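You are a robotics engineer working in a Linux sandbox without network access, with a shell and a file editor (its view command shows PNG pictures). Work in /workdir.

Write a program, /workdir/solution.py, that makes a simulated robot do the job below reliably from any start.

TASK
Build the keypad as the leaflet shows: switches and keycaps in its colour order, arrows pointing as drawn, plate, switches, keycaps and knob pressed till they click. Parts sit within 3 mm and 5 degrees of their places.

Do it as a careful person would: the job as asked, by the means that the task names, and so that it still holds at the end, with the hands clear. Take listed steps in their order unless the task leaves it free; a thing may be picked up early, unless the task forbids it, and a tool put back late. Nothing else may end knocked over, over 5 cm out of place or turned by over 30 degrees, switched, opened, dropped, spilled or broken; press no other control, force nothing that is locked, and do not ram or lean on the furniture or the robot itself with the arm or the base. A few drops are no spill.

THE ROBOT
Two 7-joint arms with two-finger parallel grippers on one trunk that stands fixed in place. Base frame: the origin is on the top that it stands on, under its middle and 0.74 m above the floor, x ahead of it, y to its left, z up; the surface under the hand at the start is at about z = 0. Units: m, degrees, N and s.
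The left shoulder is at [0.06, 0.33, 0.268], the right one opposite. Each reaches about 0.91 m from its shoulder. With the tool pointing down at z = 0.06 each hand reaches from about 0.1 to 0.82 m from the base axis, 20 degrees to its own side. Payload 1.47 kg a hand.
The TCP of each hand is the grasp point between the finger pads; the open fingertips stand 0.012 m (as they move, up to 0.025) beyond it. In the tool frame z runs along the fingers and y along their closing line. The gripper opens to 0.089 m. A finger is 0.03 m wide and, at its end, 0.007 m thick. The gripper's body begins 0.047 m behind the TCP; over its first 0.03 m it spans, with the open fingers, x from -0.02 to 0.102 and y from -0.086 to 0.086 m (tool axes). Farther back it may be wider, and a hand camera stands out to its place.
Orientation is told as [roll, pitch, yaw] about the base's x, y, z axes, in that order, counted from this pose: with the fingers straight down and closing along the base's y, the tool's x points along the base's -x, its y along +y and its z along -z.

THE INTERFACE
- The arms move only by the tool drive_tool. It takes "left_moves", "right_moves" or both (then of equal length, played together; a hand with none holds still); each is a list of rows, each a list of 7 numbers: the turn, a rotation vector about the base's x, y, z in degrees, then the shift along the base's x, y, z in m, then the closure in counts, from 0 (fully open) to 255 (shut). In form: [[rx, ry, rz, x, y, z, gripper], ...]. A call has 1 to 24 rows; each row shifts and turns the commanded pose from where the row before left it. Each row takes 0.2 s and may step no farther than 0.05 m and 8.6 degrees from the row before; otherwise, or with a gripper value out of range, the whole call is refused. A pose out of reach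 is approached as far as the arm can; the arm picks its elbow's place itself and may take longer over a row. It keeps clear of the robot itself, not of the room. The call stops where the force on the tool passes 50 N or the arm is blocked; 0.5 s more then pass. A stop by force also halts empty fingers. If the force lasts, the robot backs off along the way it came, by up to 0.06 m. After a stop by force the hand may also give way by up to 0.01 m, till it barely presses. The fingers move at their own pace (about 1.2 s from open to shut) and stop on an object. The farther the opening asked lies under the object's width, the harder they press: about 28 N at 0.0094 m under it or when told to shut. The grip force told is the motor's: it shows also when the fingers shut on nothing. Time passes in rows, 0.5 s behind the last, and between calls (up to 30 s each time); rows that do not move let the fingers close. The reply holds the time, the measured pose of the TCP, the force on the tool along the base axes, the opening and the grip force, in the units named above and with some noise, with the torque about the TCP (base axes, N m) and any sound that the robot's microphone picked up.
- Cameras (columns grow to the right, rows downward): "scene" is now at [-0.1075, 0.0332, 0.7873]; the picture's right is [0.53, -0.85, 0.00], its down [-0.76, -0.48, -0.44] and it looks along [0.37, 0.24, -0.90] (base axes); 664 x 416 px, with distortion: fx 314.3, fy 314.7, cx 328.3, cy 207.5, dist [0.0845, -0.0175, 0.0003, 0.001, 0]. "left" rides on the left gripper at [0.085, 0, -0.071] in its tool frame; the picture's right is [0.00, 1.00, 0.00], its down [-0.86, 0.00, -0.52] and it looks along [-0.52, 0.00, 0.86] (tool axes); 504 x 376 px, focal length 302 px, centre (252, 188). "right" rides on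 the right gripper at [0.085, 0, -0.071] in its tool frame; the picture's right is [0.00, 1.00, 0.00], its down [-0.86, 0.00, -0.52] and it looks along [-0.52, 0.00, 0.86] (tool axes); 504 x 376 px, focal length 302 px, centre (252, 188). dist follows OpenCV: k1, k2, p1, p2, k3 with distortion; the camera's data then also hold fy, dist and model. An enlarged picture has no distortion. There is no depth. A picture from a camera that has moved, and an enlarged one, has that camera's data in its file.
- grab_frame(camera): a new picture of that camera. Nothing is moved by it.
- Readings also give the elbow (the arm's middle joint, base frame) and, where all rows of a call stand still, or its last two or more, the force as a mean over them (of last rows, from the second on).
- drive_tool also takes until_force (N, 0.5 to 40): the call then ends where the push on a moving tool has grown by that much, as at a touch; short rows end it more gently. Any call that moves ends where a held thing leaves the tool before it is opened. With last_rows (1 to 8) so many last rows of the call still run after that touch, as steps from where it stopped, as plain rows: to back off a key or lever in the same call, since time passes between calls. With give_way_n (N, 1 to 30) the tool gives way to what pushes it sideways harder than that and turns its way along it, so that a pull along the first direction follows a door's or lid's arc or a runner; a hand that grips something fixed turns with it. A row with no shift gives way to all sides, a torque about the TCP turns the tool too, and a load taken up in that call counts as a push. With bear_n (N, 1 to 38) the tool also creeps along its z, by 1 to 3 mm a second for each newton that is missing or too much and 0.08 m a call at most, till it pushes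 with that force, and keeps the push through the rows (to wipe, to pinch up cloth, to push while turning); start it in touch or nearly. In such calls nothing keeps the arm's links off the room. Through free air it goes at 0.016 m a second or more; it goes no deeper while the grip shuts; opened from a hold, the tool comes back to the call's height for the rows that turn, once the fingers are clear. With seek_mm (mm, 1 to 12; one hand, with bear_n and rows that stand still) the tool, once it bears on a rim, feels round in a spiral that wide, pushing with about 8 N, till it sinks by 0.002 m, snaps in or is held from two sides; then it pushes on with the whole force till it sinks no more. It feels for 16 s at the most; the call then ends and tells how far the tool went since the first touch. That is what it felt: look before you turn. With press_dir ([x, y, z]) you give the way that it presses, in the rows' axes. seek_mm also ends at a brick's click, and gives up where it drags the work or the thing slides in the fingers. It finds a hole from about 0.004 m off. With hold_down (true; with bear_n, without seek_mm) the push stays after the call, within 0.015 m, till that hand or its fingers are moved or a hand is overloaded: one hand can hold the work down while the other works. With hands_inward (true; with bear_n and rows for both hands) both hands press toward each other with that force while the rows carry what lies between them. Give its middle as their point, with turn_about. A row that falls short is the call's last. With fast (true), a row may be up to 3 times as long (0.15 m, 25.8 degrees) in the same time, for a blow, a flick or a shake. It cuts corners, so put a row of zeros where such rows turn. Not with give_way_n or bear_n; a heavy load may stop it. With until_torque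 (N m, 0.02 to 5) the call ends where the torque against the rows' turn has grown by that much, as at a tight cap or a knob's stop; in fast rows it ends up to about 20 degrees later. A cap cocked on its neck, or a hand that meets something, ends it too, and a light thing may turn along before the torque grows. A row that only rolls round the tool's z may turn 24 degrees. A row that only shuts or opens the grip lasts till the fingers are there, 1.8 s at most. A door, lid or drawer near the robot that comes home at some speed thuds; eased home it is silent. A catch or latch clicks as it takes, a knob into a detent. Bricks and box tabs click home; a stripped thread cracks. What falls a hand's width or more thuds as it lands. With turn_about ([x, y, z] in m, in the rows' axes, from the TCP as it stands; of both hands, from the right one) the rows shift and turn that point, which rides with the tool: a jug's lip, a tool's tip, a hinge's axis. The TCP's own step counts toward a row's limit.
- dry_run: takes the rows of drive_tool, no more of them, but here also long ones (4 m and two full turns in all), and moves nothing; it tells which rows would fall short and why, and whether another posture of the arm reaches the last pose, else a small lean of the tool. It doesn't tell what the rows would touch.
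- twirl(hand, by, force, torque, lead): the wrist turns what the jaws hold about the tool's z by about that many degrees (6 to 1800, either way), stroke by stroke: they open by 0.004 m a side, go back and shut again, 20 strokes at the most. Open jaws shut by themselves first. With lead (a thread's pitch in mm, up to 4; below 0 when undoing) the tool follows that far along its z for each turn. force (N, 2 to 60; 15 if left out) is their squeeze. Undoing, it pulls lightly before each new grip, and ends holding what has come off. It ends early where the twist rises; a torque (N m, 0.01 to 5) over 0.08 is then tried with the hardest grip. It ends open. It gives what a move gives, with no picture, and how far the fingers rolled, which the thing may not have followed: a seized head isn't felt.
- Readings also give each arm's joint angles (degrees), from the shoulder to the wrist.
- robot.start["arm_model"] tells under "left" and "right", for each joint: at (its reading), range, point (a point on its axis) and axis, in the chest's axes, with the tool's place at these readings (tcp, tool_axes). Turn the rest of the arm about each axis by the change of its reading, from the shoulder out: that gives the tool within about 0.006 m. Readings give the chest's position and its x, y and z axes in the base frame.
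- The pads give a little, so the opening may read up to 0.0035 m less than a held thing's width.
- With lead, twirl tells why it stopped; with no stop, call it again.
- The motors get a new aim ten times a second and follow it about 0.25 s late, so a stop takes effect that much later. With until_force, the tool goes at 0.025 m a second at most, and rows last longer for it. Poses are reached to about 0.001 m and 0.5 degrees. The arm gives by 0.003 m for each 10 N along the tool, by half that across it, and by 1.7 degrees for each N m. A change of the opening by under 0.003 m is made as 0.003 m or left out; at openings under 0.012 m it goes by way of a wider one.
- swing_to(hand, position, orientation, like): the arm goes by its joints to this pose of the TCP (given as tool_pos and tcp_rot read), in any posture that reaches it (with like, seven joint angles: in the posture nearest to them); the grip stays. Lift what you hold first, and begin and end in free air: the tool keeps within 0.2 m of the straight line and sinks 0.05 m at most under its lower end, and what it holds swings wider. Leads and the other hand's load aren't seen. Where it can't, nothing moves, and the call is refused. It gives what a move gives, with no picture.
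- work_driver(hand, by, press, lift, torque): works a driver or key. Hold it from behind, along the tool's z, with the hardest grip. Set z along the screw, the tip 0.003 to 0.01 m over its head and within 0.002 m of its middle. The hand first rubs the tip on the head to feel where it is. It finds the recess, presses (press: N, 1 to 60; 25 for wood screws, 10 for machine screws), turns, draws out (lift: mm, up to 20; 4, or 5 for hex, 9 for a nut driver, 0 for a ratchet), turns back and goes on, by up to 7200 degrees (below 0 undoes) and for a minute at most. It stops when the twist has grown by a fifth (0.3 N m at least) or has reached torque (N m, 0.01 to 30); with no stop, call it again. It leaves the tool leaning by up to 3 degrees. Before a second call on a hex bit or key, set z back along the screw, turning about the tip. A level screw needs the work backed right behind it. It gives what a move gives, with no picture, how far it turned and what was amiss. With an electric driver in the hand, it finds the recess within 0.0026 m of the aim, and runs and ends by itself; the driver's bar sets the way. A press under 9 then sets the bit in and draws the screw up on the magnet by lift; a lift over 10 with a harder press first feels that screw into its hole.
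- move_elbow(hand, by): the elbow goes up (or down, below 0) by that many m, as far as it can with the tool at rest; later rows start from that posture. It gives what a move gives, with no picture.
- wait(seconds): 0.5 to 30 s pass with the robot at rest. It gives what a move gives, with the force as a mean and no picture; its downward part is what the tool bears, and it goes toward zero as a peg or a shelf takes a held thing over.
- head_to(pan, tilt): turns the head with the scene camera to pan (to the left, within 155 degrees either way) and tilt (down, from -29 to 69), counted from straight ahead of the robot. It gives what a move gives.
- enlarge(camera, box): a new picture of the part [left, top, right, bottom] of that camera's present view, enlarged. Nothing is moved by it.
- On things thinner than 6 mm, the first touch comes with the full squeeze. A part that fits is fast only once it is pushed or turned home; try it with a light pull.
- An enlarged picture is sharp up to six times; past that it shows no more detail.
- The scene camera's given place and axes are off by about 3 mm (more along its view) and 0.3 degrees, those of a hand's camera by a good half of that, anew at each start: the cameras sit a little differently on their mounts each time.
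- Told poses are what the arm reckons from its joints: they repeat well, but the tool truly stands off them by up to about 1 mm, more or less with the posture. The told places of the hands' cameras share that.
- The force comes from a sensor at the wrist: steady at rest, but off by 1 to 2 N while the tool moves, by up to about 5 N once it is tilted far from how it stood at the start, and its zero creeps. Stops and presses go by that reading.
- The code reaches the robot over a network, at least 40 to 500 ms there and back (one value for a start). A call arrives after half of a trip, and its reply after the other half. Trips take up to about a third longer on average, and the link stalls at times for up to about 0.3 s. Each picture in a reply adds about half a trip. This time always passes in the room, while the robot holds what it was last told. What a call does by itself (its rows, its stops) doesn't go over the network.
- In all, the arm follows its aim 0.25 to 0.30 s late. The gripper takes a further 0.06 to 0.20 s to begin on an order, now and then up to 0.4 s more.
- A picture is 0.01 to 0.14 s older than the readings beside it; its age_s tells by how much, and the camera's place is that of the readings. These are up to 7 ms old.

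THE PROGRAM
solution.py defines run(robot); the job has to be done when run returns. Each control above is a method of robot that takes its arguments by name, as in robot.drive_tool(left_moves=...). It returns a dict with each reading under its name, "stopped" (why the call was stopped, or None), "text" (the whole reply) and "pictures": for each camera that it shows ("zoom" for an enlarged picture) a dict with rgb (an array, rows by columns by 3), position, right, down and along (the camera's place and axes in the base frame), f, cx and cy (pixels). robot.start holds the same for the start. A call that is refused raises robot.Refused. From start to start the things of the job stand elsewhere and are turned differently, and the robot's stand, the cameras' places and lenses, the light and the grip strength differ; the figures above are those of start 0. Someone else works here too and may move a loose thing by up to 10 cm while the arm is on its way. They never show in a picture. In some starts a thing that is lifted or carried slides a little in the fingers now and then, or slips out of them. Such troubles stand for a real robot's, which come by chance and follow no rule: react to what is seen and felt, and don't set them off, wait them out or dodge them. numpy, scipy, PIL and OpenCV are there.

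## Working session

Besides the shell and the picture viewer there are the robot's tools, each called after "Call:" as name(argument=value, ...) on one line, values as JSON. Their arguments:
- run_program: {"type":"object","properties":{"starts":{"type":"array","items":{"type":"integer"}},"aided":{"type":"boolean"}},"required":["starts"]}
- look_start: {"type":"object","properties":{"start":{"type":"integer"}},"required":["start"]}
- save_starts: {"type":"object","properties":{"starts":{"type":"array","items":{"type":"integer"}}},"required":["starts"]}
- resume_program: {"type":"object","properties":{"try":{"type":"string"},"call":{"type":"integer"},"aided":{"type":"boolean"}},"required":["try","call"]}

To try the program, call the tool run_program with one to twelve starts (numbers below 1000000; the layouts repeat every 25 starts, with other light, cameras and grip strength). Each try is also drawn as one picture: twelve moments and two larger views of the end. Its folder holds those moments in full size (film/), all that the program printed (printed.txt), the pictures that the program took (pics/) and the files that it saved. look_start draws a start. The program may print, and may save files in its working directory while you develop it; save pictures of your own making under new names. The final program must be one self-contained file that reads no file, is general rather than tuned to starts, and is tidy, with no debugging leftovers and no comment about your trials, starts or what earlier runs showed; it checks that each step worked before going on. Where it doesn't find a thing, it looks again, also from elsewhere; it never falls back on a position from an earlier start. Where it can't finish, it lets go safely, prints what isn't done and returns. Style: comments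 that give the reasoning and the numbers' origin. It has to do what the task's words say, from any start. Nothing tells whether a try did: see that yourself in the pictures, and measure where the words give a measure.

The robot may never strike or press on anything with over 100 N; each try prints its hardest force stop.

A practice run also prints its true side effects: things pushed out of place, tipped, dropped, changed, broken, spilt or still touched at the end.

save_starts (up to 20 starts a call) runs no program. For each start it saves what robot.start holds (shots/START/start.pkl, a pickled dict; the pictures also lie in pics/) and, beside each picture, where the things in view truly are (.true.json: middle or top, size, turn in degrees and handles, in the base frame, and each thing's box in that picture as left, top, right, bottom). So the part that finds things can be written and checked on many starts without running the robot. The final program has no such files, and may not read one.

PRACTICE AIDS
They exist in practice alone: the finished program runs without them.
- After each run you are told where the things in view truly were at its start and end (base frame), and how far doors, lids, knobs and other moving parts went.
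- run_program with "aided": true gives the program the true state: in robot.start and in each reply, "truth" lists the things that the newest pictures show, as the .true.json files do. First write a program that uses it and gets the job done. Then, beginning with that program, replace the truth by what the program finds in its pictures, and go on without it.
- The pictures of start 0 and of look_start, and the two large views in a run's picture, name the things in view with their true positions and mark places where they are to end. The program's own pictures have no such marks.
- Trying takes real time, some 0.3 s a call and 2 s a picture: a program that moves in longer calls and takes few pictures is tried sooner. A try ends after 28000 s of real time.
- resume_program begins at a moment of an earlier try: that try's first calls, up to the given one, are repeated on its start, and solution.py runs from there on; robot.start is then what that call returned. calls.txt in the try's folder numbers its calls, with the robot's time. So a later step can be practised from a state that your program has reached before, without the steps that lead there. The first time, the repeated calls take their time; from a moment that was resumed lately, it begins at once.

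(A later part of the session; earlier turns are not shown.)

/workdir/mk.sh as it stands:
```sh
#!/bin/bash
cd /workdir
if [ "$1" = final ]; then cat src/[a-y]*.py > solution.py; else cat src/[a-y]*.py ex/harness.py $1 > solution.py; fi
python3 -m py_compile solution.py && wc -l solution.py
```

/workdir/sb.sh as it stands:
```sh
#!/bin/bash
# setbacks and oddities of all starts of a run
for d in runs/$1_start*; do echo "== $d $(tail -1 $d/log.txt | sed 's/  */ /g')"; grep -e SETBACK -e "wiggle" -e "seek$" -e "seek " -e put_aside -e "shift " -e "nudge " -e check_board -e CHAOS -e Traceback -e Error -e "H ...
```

```bash
cd /workdir && awk '{n=substr($0,2,4)+0; if (n>=307 && n<=313) print}' runs/066_start21/log.txt | cut -c1-190; grep -h -B1 "finger met" runs/0[56]*/log.txt | grep stopped | sed 's/  */ /g; s/stopped: stopped in//; s/(left hand).*muc//' | cut -c1-120
```

```text
[ 307    455]     see blue switch (235.6,251.1,1.0 y59.3 t0.5) q=0.94 OK (235.0,251.4,0.0 y59.3 t0.0)
[ 309    457]     grasp G(fine=True askew=0 c=0.0 (5.0,0.0,31.3 y0.0 t180.0)) world (239.3,248.9,31.3 y0.0 t180.0) j [17.2, -47.3, 11.4, 181.0, 11.7, 46.3, -13.9]
[ 312    468]     SETBACK a finger met something beside the blue switch
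[ 313    469] attempt blue switch
[ 313    469]   straighten_arm
[ 313    469]     -> None [8.9, -54.7, 21.4, 178.4, 21.2, 56.2, -21.2]
[ 313    469]   take blue switch [4]
[ 428 675]  row 15  [0.2571, 0.1487, 0.039] [0.6, 0.6, -0.5]
[ 425 633]  row 19  [0.1982, 0.261, 0.034] [0.9, 0.7, 0.5]
```

```bash
cd /workdir && ./mk.sh ex/chaos.py
```

```text
2163 solution.py
```

Call:
run_program(starts=[62,64,65,67,70,72])

```text
start 62: the program ran to its end; ended at 1145 s after 747 calls; force stops 0; side effects: none; picture: runs/067_start62/film.png
truly, at the start (base frame, m): keypad case middle [0.228, 0.16, 0.01], turned -168.0 degrees; keypad board middle [0.187, 0.05, 0.015], turned 54.0 degrees; switch plate middle [0.304, -0.008, 0.017], turned -94.0 degrees; red key switch middle [0.097, 0.224, 0.008], turned -173.0 degrees; blue key switch middle [0.477, 0.125, 0.008], turned -168.0 degrees; yellow key switch middle [0.311, 0.45, 0.008], turned 155.0 degrees; green keycap middle [0.41, 0.455, 0.006], turned -162.0 degrees; orange keycap middle [0.335, 0.199, 0.006], turned 83.0 degrees; purple keycap middle [0.102, 0.179, 0.006], turned 49.0 degrees; teal keycap middle [0.311, 0.329, 0.012], turned -25.0 degrees; volume knob middle [0.396, 0.177, 0.008], turned -28.0 degrees; leaflet middle [0.603, 0.138, 0.133], turned -91.0 degrees; plate holder middle [0.304, -0.008, 0.007], turned -94.0 degrees; phone case pack middle [0.798, -0.034, 0.248], turned -90.0 degrees; scrap tray middle [0.36, -0.19, 0.013], turned -90.0 degrees; switch holder middle [0.341, 0.339, 0.003], turned -90.0 degrees
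truly, at the end (base frame, m): keypad case middle [0.228, 0.161, 0.01], turned -169.0 degrees; keypad board middle [0.228, 0.161, 0.022], turned -169.0 degrees; switch plate middle [0.228, 0.161, 0.019], turned -169.0 degrees; red key switch middle [0.272, 0.17, 0.024], turned 101.0 degrees; blue key switch middle [0.253, 0.166, 0.024], turned 10.0 degrees; brown key switch middle [0.235, 0.163, 0.024], turned -169.0 degrees; yellow key switch middle [0.216, 0.159, 0.024], turned -79.0 degrees; green keycap middle [0.272, 0.17, 0.033], turned -169.0 degrees; orange keycap middle [0.253, 0.166, 0.033], turned -169.0 degrees; purple keycap middle [0.235, 0.163, 0.033], turned -169.0 degrees; teal keycap middle [0.216, 0.159, 0.033], turned -169.0 degrees; volume knob middle [0.189, 0.154, 0.03], turned 129.0 degrees; clear dome middle [0.395, -0.503, 0.026], turned -90.0 degrees; camera parts holder middle [0.33, -0.545, 0.003], turned -90.0 degrees; leaflet middle [0.599, -0.4, 0.133], turned -90.0 degrees; switch holder middle [0.341, 0.339, 0.003], turned -90.0 degrees

start 64: the program ran to its end; ended at 1268 s after 761 calls; force stops 0; side effects: none; picture: runs/067_start64/film.png
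truly, at the start (base frame, m): keypad case middle [0.231, 0.071, 0.01], turned 81.0 degrees; keypad board middle [0.347, -0.155, 0.016], turned -180.0 degrees; switch plate middle [0.235, -0.117, 0.017], turned -86.0 degrees; brown key switch middle [0.154, 0.098, 0.008], turned -180.0 degrees; yellow key switch middle [0.163, 0.188, 0.008], turned 111.0 degrees; green keycap middle [0.33, -0.001, 0.006], turned 37.0 degrees; orange keycap middle [0.382, 0.299, 0.009], turned -91.0 degrees; teal keycap middle [0.348, 0.082, 0.006], turned -71.0 degrees; volume knob middle [0.333, 0.162, 0.014], turned 139.0 degrees; leaflet middle [0.549, 0.07, 0.133], turned -90.0 degrees; switch holder middle [0.325, 0.227, 0.003], turned -91.0 degrees; plate holder middle [0.235, -0.117, 0.007], turned -86.0 degrees; phone case pack middle [0.748, -0.134, 0.248], turned -90.0 degrees; scrap tray middle [0.31, -0.29, 0.013], turned -90.0 degrees
truly, at the end (base frame, m): keypad case middle [0.232, 0.071, 0.01], turned 81.0 degrees; keypad board middle [0.231, 0.071, 0.022], turned 81.0 degrees; switch plate middle [0.232, 0.071, 0.019], turned 81.0 degrees; yellow key switch middle [0.234, 0.083, 0.024], turned -99.0 degrees; green keycap middle [0.224, 0.026, 0.033], turned 80.0 degrees; orange keycap middle [0.227, 0.045, 0.033], turned -99.0 degrees; purple keycap middle [0.23, 0.064, 0.033], turned 80.0 degrees; teal keycap middle [0.234, 0.083, 0.033], turned 81.0 degrees; volume knob middle [0.238, 0.11, 0.03], turned 1.0 degrees; clear dome middle [0.345, -0.603, 0.026], turned -90.0 degrees; leaflet middle [0.548, -0.5, 0.133], turned -90.0 degrees; camera parts holder middle [0.28, -0.645, 0.003], turned -90.0 degrees; new lens middle [0.2, -0.33, 0.012], turned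 -90.0 degrees; scrap tray middle [0.31, -0.29, 0.013], turned -90.0 degrees; switch holder middle [0.325, 0.227, 0.003], turned -91.0 degrees

start 65: the program ran to its end; ended at 1411 s after 854 calls; force stops 0; side effects: none; picture: runs/067_start65/film.png
truly, at the start (base frame, m): keypad case middle [0.276, 0.116, 0.01], turned -105.0 degrees; keypad board middle [0.127, 0.147, 0.01], turned -99.0 degrees; switch plate middle [0.309, -0.064, 0.017], turned -89.0 degrees; red key switch middle [0.218, 0.276, 0.014], turned -161.0 degrees; blue key switch middle [0.289, 0.245, 0.014], turned 5.0 degrees; brown key switch middle [0.169, 0.0, 0.008], turned -22.0 degrees; yellow key switch middle [0.329, 0.409, 0.008], turned -153.0 degrees; green keycap middle [0.179, 0.162, 0.006], turned 122.0 degrees; orange keycap middle [0.298, 0.318, 0.012], turned 105.0 degrees; purple keycap middle [0.43, 0.377, 0.006], turned 17.0 degrees; volume knob middle [0.376, 0.262, 0.014], turned 37.0 degrees; leaflet middle [0.538, 0.11, 0.133], turned -91.0 degrees; switch holder middle [0.27, 0.287, 0.003], turned -90.0 degrees; phone case pack middle [0.748, -0.084, 0.248], turned -90.0 degrees; holder pack middle [0.75, -0.084, 0.488], turned -90.0 degrees; plate holder middle [0.309, -0.064, 0.007], turned -89.0 degrees
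truly, at the end (base frame, m): keypad case middle [0.276, 0.116, 0.01], turned -105.0 degrees; keypad board middle [0.277, 0.116, 0.022], turned -105.0 degrees; switch plate middle [0.276, 0.116, 0.019], turned -105.0 degrees; green keycap middle [0.288, 0.16, 0.033], turned -105.0 degrees; orange keycap middle [0.283, 0.141, 0.033], turned 75.0 degrees; purple keycap middle [0.278, 0.123, 0.033], turned -105.0 degrees; teal keycap middle [0.273, 0.105, 0.033], turned -105.0 degrees; volume knob middle [0.266, 0.078, 0.03], turned 178.0 degrees; clear dome middle [0.345, -0.553, 0.026], turned -90.0 degrees; switch holder middle [0.27, 0.287, 0.003], turned -90.0 degrees; camera parts holder middle [0.28, -0.595, 0.003], turned -90.0 degrees; leaflet middle [0.549, -0.45, 0.133], turned -90.0 degrees; new lens middle [0.2, -0.28, 0.012], turned -90.0 degrees; scrap tray middle [0.31, -0.24, 0.013], turned -90.0 degrees

start 67: the program ran to its end; ended at 1528 s after 969 calls; force stops 0; side effects: none; picture: runs/067_start67/film.png
truly, at the start (base frame, m): keypad case middle [0.403, 0.162, 0.01], turned 164.0 degrees; keypad board middle [0.228, 0.067, 0.018], turned -86.0 degrees; switch plate middle [0.32, -0.01, 0.017], turned -90.0 degrees; blue key switch middle [0.288, 0.245, 0.008], turned -46.0 degrees; brown key switch middle [0.238, 0.262, 0.008], turned -133.0 degrees; yellow key switch middle [0.352, 0.24, 0.008], turned 77.0 degrees; green keycap middle [0.174, 0.229, 0.006], turned 113.0 degrees; orange keycap middle [0.42, 0.429, 0.006], turned 20.0 degrees; purple keycap middle [0.213, 0.193, 0.006], turned 167.0 degrees; teal keycap middle [0.268, 0.162, 0.006], turned -87.0 degrees; volume knob middle [0.458, -0.023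, 0.008], turned 97.0 degrees; leaflet middle [0.599, 0.17, 0.133], turned -90.0 degrees; plate holder middle [0.32, -0.01, 0.007], turned -90.0 degrees; switch holder middle [0.278, 0.382, 0.003], turned -88.0 degrees; phone case pack middle [0.798, -0.034, 0.248], turned -90.0 degrees; card reader pack middle [0.795, 0.12, 0.488], turned -90.0 degrees
truly, at the end (base frame, m): keypad case middle [0.391, 0.158, 0.01], turned 164.0 degrees; keypad board middle [0.391, 0.158, 0.022], turned 164.0 degrees; switch plate middle [0.391, 0.158, 0.019], turned 164.0 degrees; green keycap middle [0.435, 0.146, 0.033], turned 164.0 degrees; orange keycap middle [0.416, 0.151, 0.033], turned -106.0 degrees; purple keycap middle [0.398, 0.156, 0.033], turned 164.0 degrees; teal keycap middle [0.38, 0.161, 0.033], turned 164.0 degrees; volume knob middle [0.353, 0.169, 0.03], turned -120.0 degrees; clear dome middle [0.395, -0.503, 0.026], turned -90.0 degrees; camera parts holder middle [0.33, -0.545, 0.003], turned -90.0 degrees; switch holder middle [0.278, 0.382, 0.003], turned -88.0 degrees; leaflet middle [0.599, -0.4, 0.133], turned -90.0 degrees; new lens middle [0.25, -0.23, 0.012], turned -90.0 degrees

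start 70: the program ran to its end; ended at 1546 s after 896 calls; force stops 0; side effects: none; picture: runs/067_start70/film.png
truly, at the start (base frame, m): keypad case middle [0.189, 0.167, 0.01], turned -141.0 degrees; keypad board middle [0.198, 0.004, 0.019], turned 13.0 degrees; switch plate middle [0.32, -0.01, 0.017], turned -90.0 degrees; red key switch middle [0.394, 0.153, 0.008], turned 25.0 degrees; blue key switch middle [0.323, 0.466, 0.008], turned 64.0 degrees; brown key switch middle [0.303, 0.424, 0.007], turned 26.0 degrees; yellow key switch middle [0.395, 0.335, 0.014], turned -156.0 degrees; green keycap middle [0.458, 0.356, 0.006], turned -177.0 degrees; orange keycap middle [0.279, 0.455, 0.006], turned -49.0 degrees; purple keycap middle [0.358, 0.109, 0.006], turned 156.0 degrees; teal keycap middle [0.415, 0.242, 0.006], turned -11.0 degrees; volume knob middle [0.064, 0.07, 0.008], turned -95.0 degrees; plate holder middle [0.32, -0.01, 0.007], turned -90.0 degrees; leaflet middle [0.599, 0.17, 0.133], turned -90.0 degrees; scrap tray middle [0.36, -0.19, 0.013], turned -90.0 degrees; switch holder middle [0.32, 0.337, 0.003], turned -90.0 degrees
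truly, at the end (base frame, m): keypad case middle [0.19, 0.166, 0.01], turned -141.0 degrees; keypad board middle [0.19, 0.166, 0.022], turned -141.0 degrees; switch plate middle [0.19, 0.166, 0.019], turned -141.0 degrees; green keycap middle [0.225, 0.194, 0.033], turned -141.0 degrees; orange keycap middle [0.21, 0.182, 0.033], turned -51.0 degrees; purple keycap middle [0.195, 0.17, 0.033], turned -141.0 degrees; teal keycap middle [0.181, 0.158, 0.033], turned -141.0 degrees; volume knob middle [0.159, 0.14, 0.03], turned 161.0 degrees; clear dome middle [0.395, -0.503, 0.026], turned -90.0 degrees; camera parts holder middle [0.33, -0.545, 0.003], turned -90.0 degrees; leaflet middle [0.599, -0.4, 0.133], turned -90.0 degrees; switch holder middle [0.32, 0.337, 0.003], turned -90.0 degrees; new lens middle [0.25, -0.23, 0.012], turned -90.0 degrees

start 72: the program ran to its end; ended at 1378 s after 928 calls; force stops 0; side effects: none; picture: runs/067_start72/film.png
truly, at the start (base frame, m): keypad case middle [0.346, 0.225, 0.01], turned -42.0 degrees; keypad board middle [0.201, 0.135, 0.016], turned -98.0 degrees; switch plate middle [0.315, 0.062, 0.017], turned -89.0 degrees; red key switch middle [0.45, 0.2, 0.008], turned 115.0 degrees; blue key switch middle [0.232, 0.279, 0.008], turned 61.0 degrees; brown key switch middle [0.336, 0.482, 0.008], turned 133.0 degrees; green keycap middle [0.431, 0.529, 0.006], turned -174.0 degrees; orange keycap middle [0.334, 0.406, 0.012], turned 132.0 degrees; volume knob middle [0.133, 0.056, 0.008], turned 78.0 degrees; plate holder middle [0.315, 0.062, 0.007], turned -89.0 degrees; switch holder middle [0.32, 0.379, 0.003], turned -90.0 degrees; scrap tray middle [0.36, -0.14, 0.013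], turned -90.0 degrees; leaflet middle [0.58, 0.272, 0.133], turned -91.0 degrees; phone case pack middle [0.798, 0.016, 0.248], turned -90.0 degrees; earphone pack middle [0.788, -0.137, 0.248], turned -90.0 degrees; new lens middle [0.25, -0.18, 0.012], turned -90.0 degrees
truly, at the end (base frame, m): keypad case middle [0.346, 0.224, 0.01], turned -42.0 degrees; keypad board middle [0.346, 0.224, 0.022], turned -42.0 degrees; switch plate middle [0.346, 0.224, 0.019], turned -42.0 degrees; yellow key switch middle [0.355, 0.216, 0.024], turned -132.0 degrees; green keycap middle [0.313, 0.254, 0.033], turned -42.0 degrees; orange keycap middle [0.327, 0.241, 0.033], turned 138.0 degrees; purple keycap middle [0.341, 0.229, 0.033], turned -42.0 degrees; teal keycap middle [0.355, 0.216, 0.033], turned -42.0 degrees; volume knob middle [0.376, 0.197, 0.03], turned 161.0 degrees; switch holder middle [0.32, 0.379, 0.003], turned -90.0 degrees; clear dome middle [0.395, -0.453, 0.026], turned -90.0 degrees; leaflet middle [0.58, 0.272, 0.133], turned -91.0 degrees; camera parts holder middle [0.33, -0.495, 0.003], turned -90.0 degrees; leaflet middle [0.599, -0.35, 0.133], turned -90.0 degrees
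```

```bash
cd /workdir && ./mk.sh final; ./sb.sh 067 | sed 's/[0-9]* wiggle [0-9.]*;//g; s/[0-9]* ! chaos;//g; s/CHAOS dropped \([a-z]*\)[^;]*/DROP \1/g; s/put_aside/pa/g' | cut -c1-1500; for d in runs/067*; do echo -n "$(grep -c 'HEARD snap' $d/log.txt) "; done
```

```text
2007 solution.py
== runs/067_start62 [ 747 1145] END real 1167 pics 152
57 DROP board;82  the held thing left the tool; the comman [0.1982, 0.0834, 0.0682] ;82 ! arm was stopped on its way;136 DROP plate;157 check_board;180 seek;208 pa;260 DROP blue;291 pa;310 pa;352 pa;397 DROP yellow;426 pa;475 DROP green;540 DROP orange;600 pa;655 DROP teal;
== runs/067_start64 [ 761 1268] END real 1239 pics 149
57 DROP board;141 pa;167 ! red switch has moved;197 DROP red;244 pa;295 pa;334 DROP brown;398 pa;413 DROP yellow;438 pa;523 DROP orange;559 pa;643 DROP teal;704 DROP knob;
== runs/067_start65 [ 854 1411] END real 1407 pics 177
67 DROP board;120 DROP plate;140 check_board;192 pa;207 DROP red;266 pa;284 pa;341 DROP blue;398 DROP brown;426 pa;430  the held thing left the tool; the comman [0.1549, 0.0593, 0.0729];430 ! brown switch slips in the fingers;466 pa;518 DROP yellow;586 DROP green;615 pa;633 pa;794 DROP knob;
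== runs/067_start67 [ 969 1528] END real 1460 pics 174
41 shift case;50 pa;77 DROP board;126 DROP plate;142 check_board;190 pa;205 DROP red;237 SETBACK a finger met something beside the red switch;247 pa;266 pa;364 SETBACK a finger met something beside the brown switch;378 pa;396 DROP brown;428 pa;447 pa;466 pa;514 DROP yellow;541 pa;594 pa;646 DROP orange;674 pa;689 pa;743 DROP purple;773 pa;795 pa;854 DROP teal;915 DROP knob;
== runs/067_start70 [ 896 1546] END real 1479 pics 168
56 DROP board;108 DROP plate;125 check_board;200 DROP blue;227 pa;246 pa;295 pa;310 DROP brown;337 pa;355 pa;379 seek;407 DROP yellow;470 pa;485 DROP green;512 pa;527 pa;574 DROP orange;603 pa;618 pa;667 DROP purple;729 DROP teal;756 pa;806 pa;821 DROP knob;846 pa;
== runs/067_start72 [ 928 1378] END real 1356 pics 167
56 DROP board;84  the held thing left the tool; the comman [0.1791, 0.1022, 0.0778] ;84 ! arm was stopped on its way;116  the held thing left the tool; the comman [0.248, 0.1187, 0.08] [-;116 ! arm was stopped on its way;205 DROP red;248 pa;304 DROP blue;410 pa;426 ! arm was stopped on its way;428 pa;452 pa;477 pa;496 pa;516 DROP yellow;653 pa;734 pa;750 DROP teal;778 pa;826 DROP knob;854  the held thing left the tool; the comman [0.3247, 0.1378, 0.0895];854 ! arm was stopped on its way;881 pa;
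10 10 10 10 10 10 
```

```bash
cd /workdir; f(){ awk -v a=$2 -v b=$3 '{n=substr($0,2,4)+0; if (n>=a && n<=b) print}' runs/$1/log.txt | grep -v -e straighten -e "None \[" | sed 's/  */ /g' | cut -c1-170; echo; }; f 067_start67 232 237; f 067_start67 359 364; f 067_start72 415 427; sed -n '/^def rough_grasps/,/^def stances/p' src/g_room.py
```

```text
[ 232 370] DRY 3 left hand would fall short row 2 (row 2: the arm would meet the robot's body; short by 0.018 m and 0.0 degrees; another posture of the arm reaches the la
[ 233 370] DRY 10 left hand would fall short row 9 (row 9: the arm would meet the robot's body; short by 0.022 m and 0.0 degrees; another posture of the arm reaches the l
[ 234 370] DRY 10 left hand would fall short row 9 (row 9: the arm would meet the robot's body; short by 0.02 m and 0.0 degrees; another posture of the arm reaches the la
[ 236 376] grasp G(fine=False askew=0 c=18.9 (0.0,24.2,13.4 y90.0 t99.2)) world (311.7,311.3,30.3 y-64.8 t161.0) j [-1.9, -33.2, -9.3, 177.3, 25.1, 32.8, 85.6]
[ 237 380] stopped: stopped in row 19 (left hand): the force on the tool changed by as muc [0.3106, 0.312, 0.034] [-0.6, 0.4, 1.9]
[ 237 380] SETBACK a finger met something beside the red switch

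[ 359 539] see brown switch (237.9,261.0,0.5 y47.2 t0.2) q=0.80 OK (238.1,261.2,0.0 y47.2 t0.0)
[ 361 544] grasp G(fine=True askew=0 c=0.0 (5.0,0.0,31.3 y0.0 t180.0)) world (241.5,264.9,31.3 y0.0 t180.0) j [6.1, -50.3, 22.4, 181.1, 22.2, 49.5, -126.9]
[ 364 557] SETBACK a finger met something beside the brown switch

[ 416 624] -> False 
[ 416 624] attempt yellow switch
[ 416 624] take yellow switch [2]
[ 420 627] see yellow switch (277.6,190.6,9.7 y-36.0 t99.2) q=0.95 OK (277.3,190.8,8.7 y-36.0 t99.2)
[ 421 627] DRY 3 left hand would fall short row 2 (row 2: the arm would meet the robot's body; short by 0.045 m and 0.0 degrees; another posture of the arm reaches the la
[ 423 630] grasp G(fine=False askew=0 c=23.5 (22.6,-0.0,6.7 y180.0 t90.8)) world (269.0,196.8,29.9 y143.7 t170.0) j [18.8, -41.4, 24.2, 180.8, 30.2, 31.4, -22.2]
[ 425 636] gripped 15.7
[ 426 638] drive_tool left hand out of reach, approached as fa row 2 (row 2: the arm would meet the robot's body; short by 0.003 m and 0.0 degrees)
[ 426 638] SETBACK the arm was stopped on its way
[ 427 638] drive_tool left hand out of reach, approached as fa row 1 (row 1: the arm would meet the robot's body; short by 0.011 m and 0.0 degrees)

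def rough_grasps(part, T):
    """All grasps that hold the part at T well enough to carry it and to set it down more upright."""
    grasps = []
    for x, width, length, low, high in KINDS[part.kind].faces:
        middle = np.array([x, 0, (low + high) / 2])
        along, upward = np.linspace(-0.5, 0.5, 5) * length, np.linspace(-0.45, 0.45, 10) * (high - low)
        face = np.stack(np.meshgrid(along, [0], upward), -1).reshape(-1, 3)
        askews = (0, -15, 15, -28, 28, -41, 41) if part.small and length else (0,)
        for yaw in range(0, 360, 15 if not length else 90 if part.small else 180):
            up = T[2, :3] @ turn((0, 0, yaw))
            if abs(up[1]) > 0.55:
                continue
            for slant in (0, -10, 10, -19, 19, -23, -27, 27, 36, 45):
                lean = wrap(math.degrees(math.atan2(up[0], up[2])) + slant)
                if abs(lean) > 33 and not part.small:
                    continue
                axes = tool_pose(0, 0, 0, 0, lean)[:3, :3]
                # Set down, the part is still tilted by what the hand can't make up.
                rest = np.clip(lean, *LEANS)
                resting = tool_pose(0, 0, 0, 0, rest)[:3, :3] @ axes.T
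                foot = (face @ resting.T)[:, 2].min() - 1.2
                for offset, depth in product((0, -3, 3, -6, 6, -10, 10, -14, 14), np.arange(-6, 9, 1.2)):
                    tips = axes @ (offset, 0, depth)
                    edge = tips + np.outer(np.linspace(-15, 15, 11), axes[:, 0])
                    # The pads are 28 wide and end 1.5 mm before the tips.
                    local = (face - tips) @ axes
                    share = np.mean((np.abs(local[:, 0]) < 14) & (local[:, 2] < -1.5))
                    # The board widens right below each of its faces, and has sockets 3.5 mm high farther out.
                    floor = np.where(np.abs(edge[:, 0]) < 5.5, low, 3.5) - middle[2] + 0.6
                    if share < 0.22 or (part.kind == "board" and (edge[:, 2] < floor).any()):
                        continue
                    fall = max(0, foot - (edge @ resting.T)[:, 2].min())
                    # Best are much pad on the face, a square and central hold, and a part that ends level on the table.
                    cost = 6 + 1 / share + abs(slant) / 15 + abs(offset) / 15 + abs(x) / 30 * bool(length)
                    cost += abs(lean - rest) / 4 + fall / 2
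                    tool = pose(middle * MM, turn((0, 0, yaw))) @ pose(tips * MM, axes)
                    tool = tool @ pose((0, 0, -tip_reach(width * MM)))
                    # The case weighs 6 N and slanting pads hold 0.2 N m: gripped near one end, it would swing down.
                    lever = x + tips[0] * math.cos(math.radians(yaw))
                    tow = math.copysign(0.04, lever) if part.kind == "case" and abs(lever) > 30 - abs(slant) / 2 else 0
                    grasps += [Grasp(tool, askew, width * MM, opening_for(part, width, askew), False,
                                     cost + abs(askew) / 9 + 8 * bool(tow), tow) for askew in askews]
    if part.kind == "board":
        # Where the encoder is out of reach, the lower corners of leaning fingers hold the board by its thin edges.
        for x, yaw, lean, depth, tow in product((-45, -25, 0), (0, 180), (-15, -23, 15, 23), (0.9, 2, 3), (-0.04, 0)):
            corner = tool_pose(x * MM, 0, -depth * MM, yaw, lean)
            tool = corner @ pose((math.copysign(0.015, lean), 0, -tip_reach(0.03)))
            grasps.append(Grasp(tool, 0, 0.03, opening_for(part, 30), False, (25 if tow else 40) - depth, tow))
    if part.small:
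        # However it lies, an upright pinch across its middle at least gets it to a free place.
        width, middle = 1.2 * part.size[0], apply(T, part.middle)
        for yaw, x, depth in product(range(0, 360, 30), (0, -9, 9), (4, 1.5, -1)):
            tool = inverse(T) @ tool_pose(*middle, yaw) @ pose((x * MM, 0, depth * MM - tip_reach(width)))
            grasps.append(Grasp(tool, 0, width, width + 0.012, False, 50 + abs(x) / 9 - depth / 2))
    return grasps


def stances(part, T, grasp):
```

```bash
cd /workdir && ./mk.sh final && wc -l solution.py && md5sum solution.py && ls
```

```text
2007 solution.py
2007 solution.py
b9058394a33ab1155d553f7b753aef9b  solution.py
__pycache__
astdiff.py
bd.pkl
bp.py
cal1.py
cal2.py
cal3.py
cal4.py
cal5.py
cal6.py
cal7.py
cal8.py
dbg1.py
dbg2.py
dbg3.py
dev.py
ds.py
e1.py
e2.py
e3.py
ed.py
ex
fing.pkl
good_026_dev.py
good_036_dev.py
ins.py
kv.py
kv2.py
lg.sh
mk.sh
mont.py
off.py
pics
rs.py
runs
rx.py
sb.sh
sheet.py
shots
show.py
sil.py
solution.py
src
src_037
src_042
src_046
src_047
src_053
src_057
src_061
src_066
st.py
start0
t1.py
t10.py
t11.py
t12.py
t13.py
t14.py
t15.py
t2.py
t20.py
t21.py
t22.py
t23.py
t24.py
t25.py
t26.py
t27.py
t3.py
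t30.py
t31.py
t32.py
t33.py
t4.py
t40.py
t41.py
t42.py
t5.py
t6.py
t7.py
t8.py
t9.py
tidy1.py
tidy2.py
v
v.png
v2.png
```

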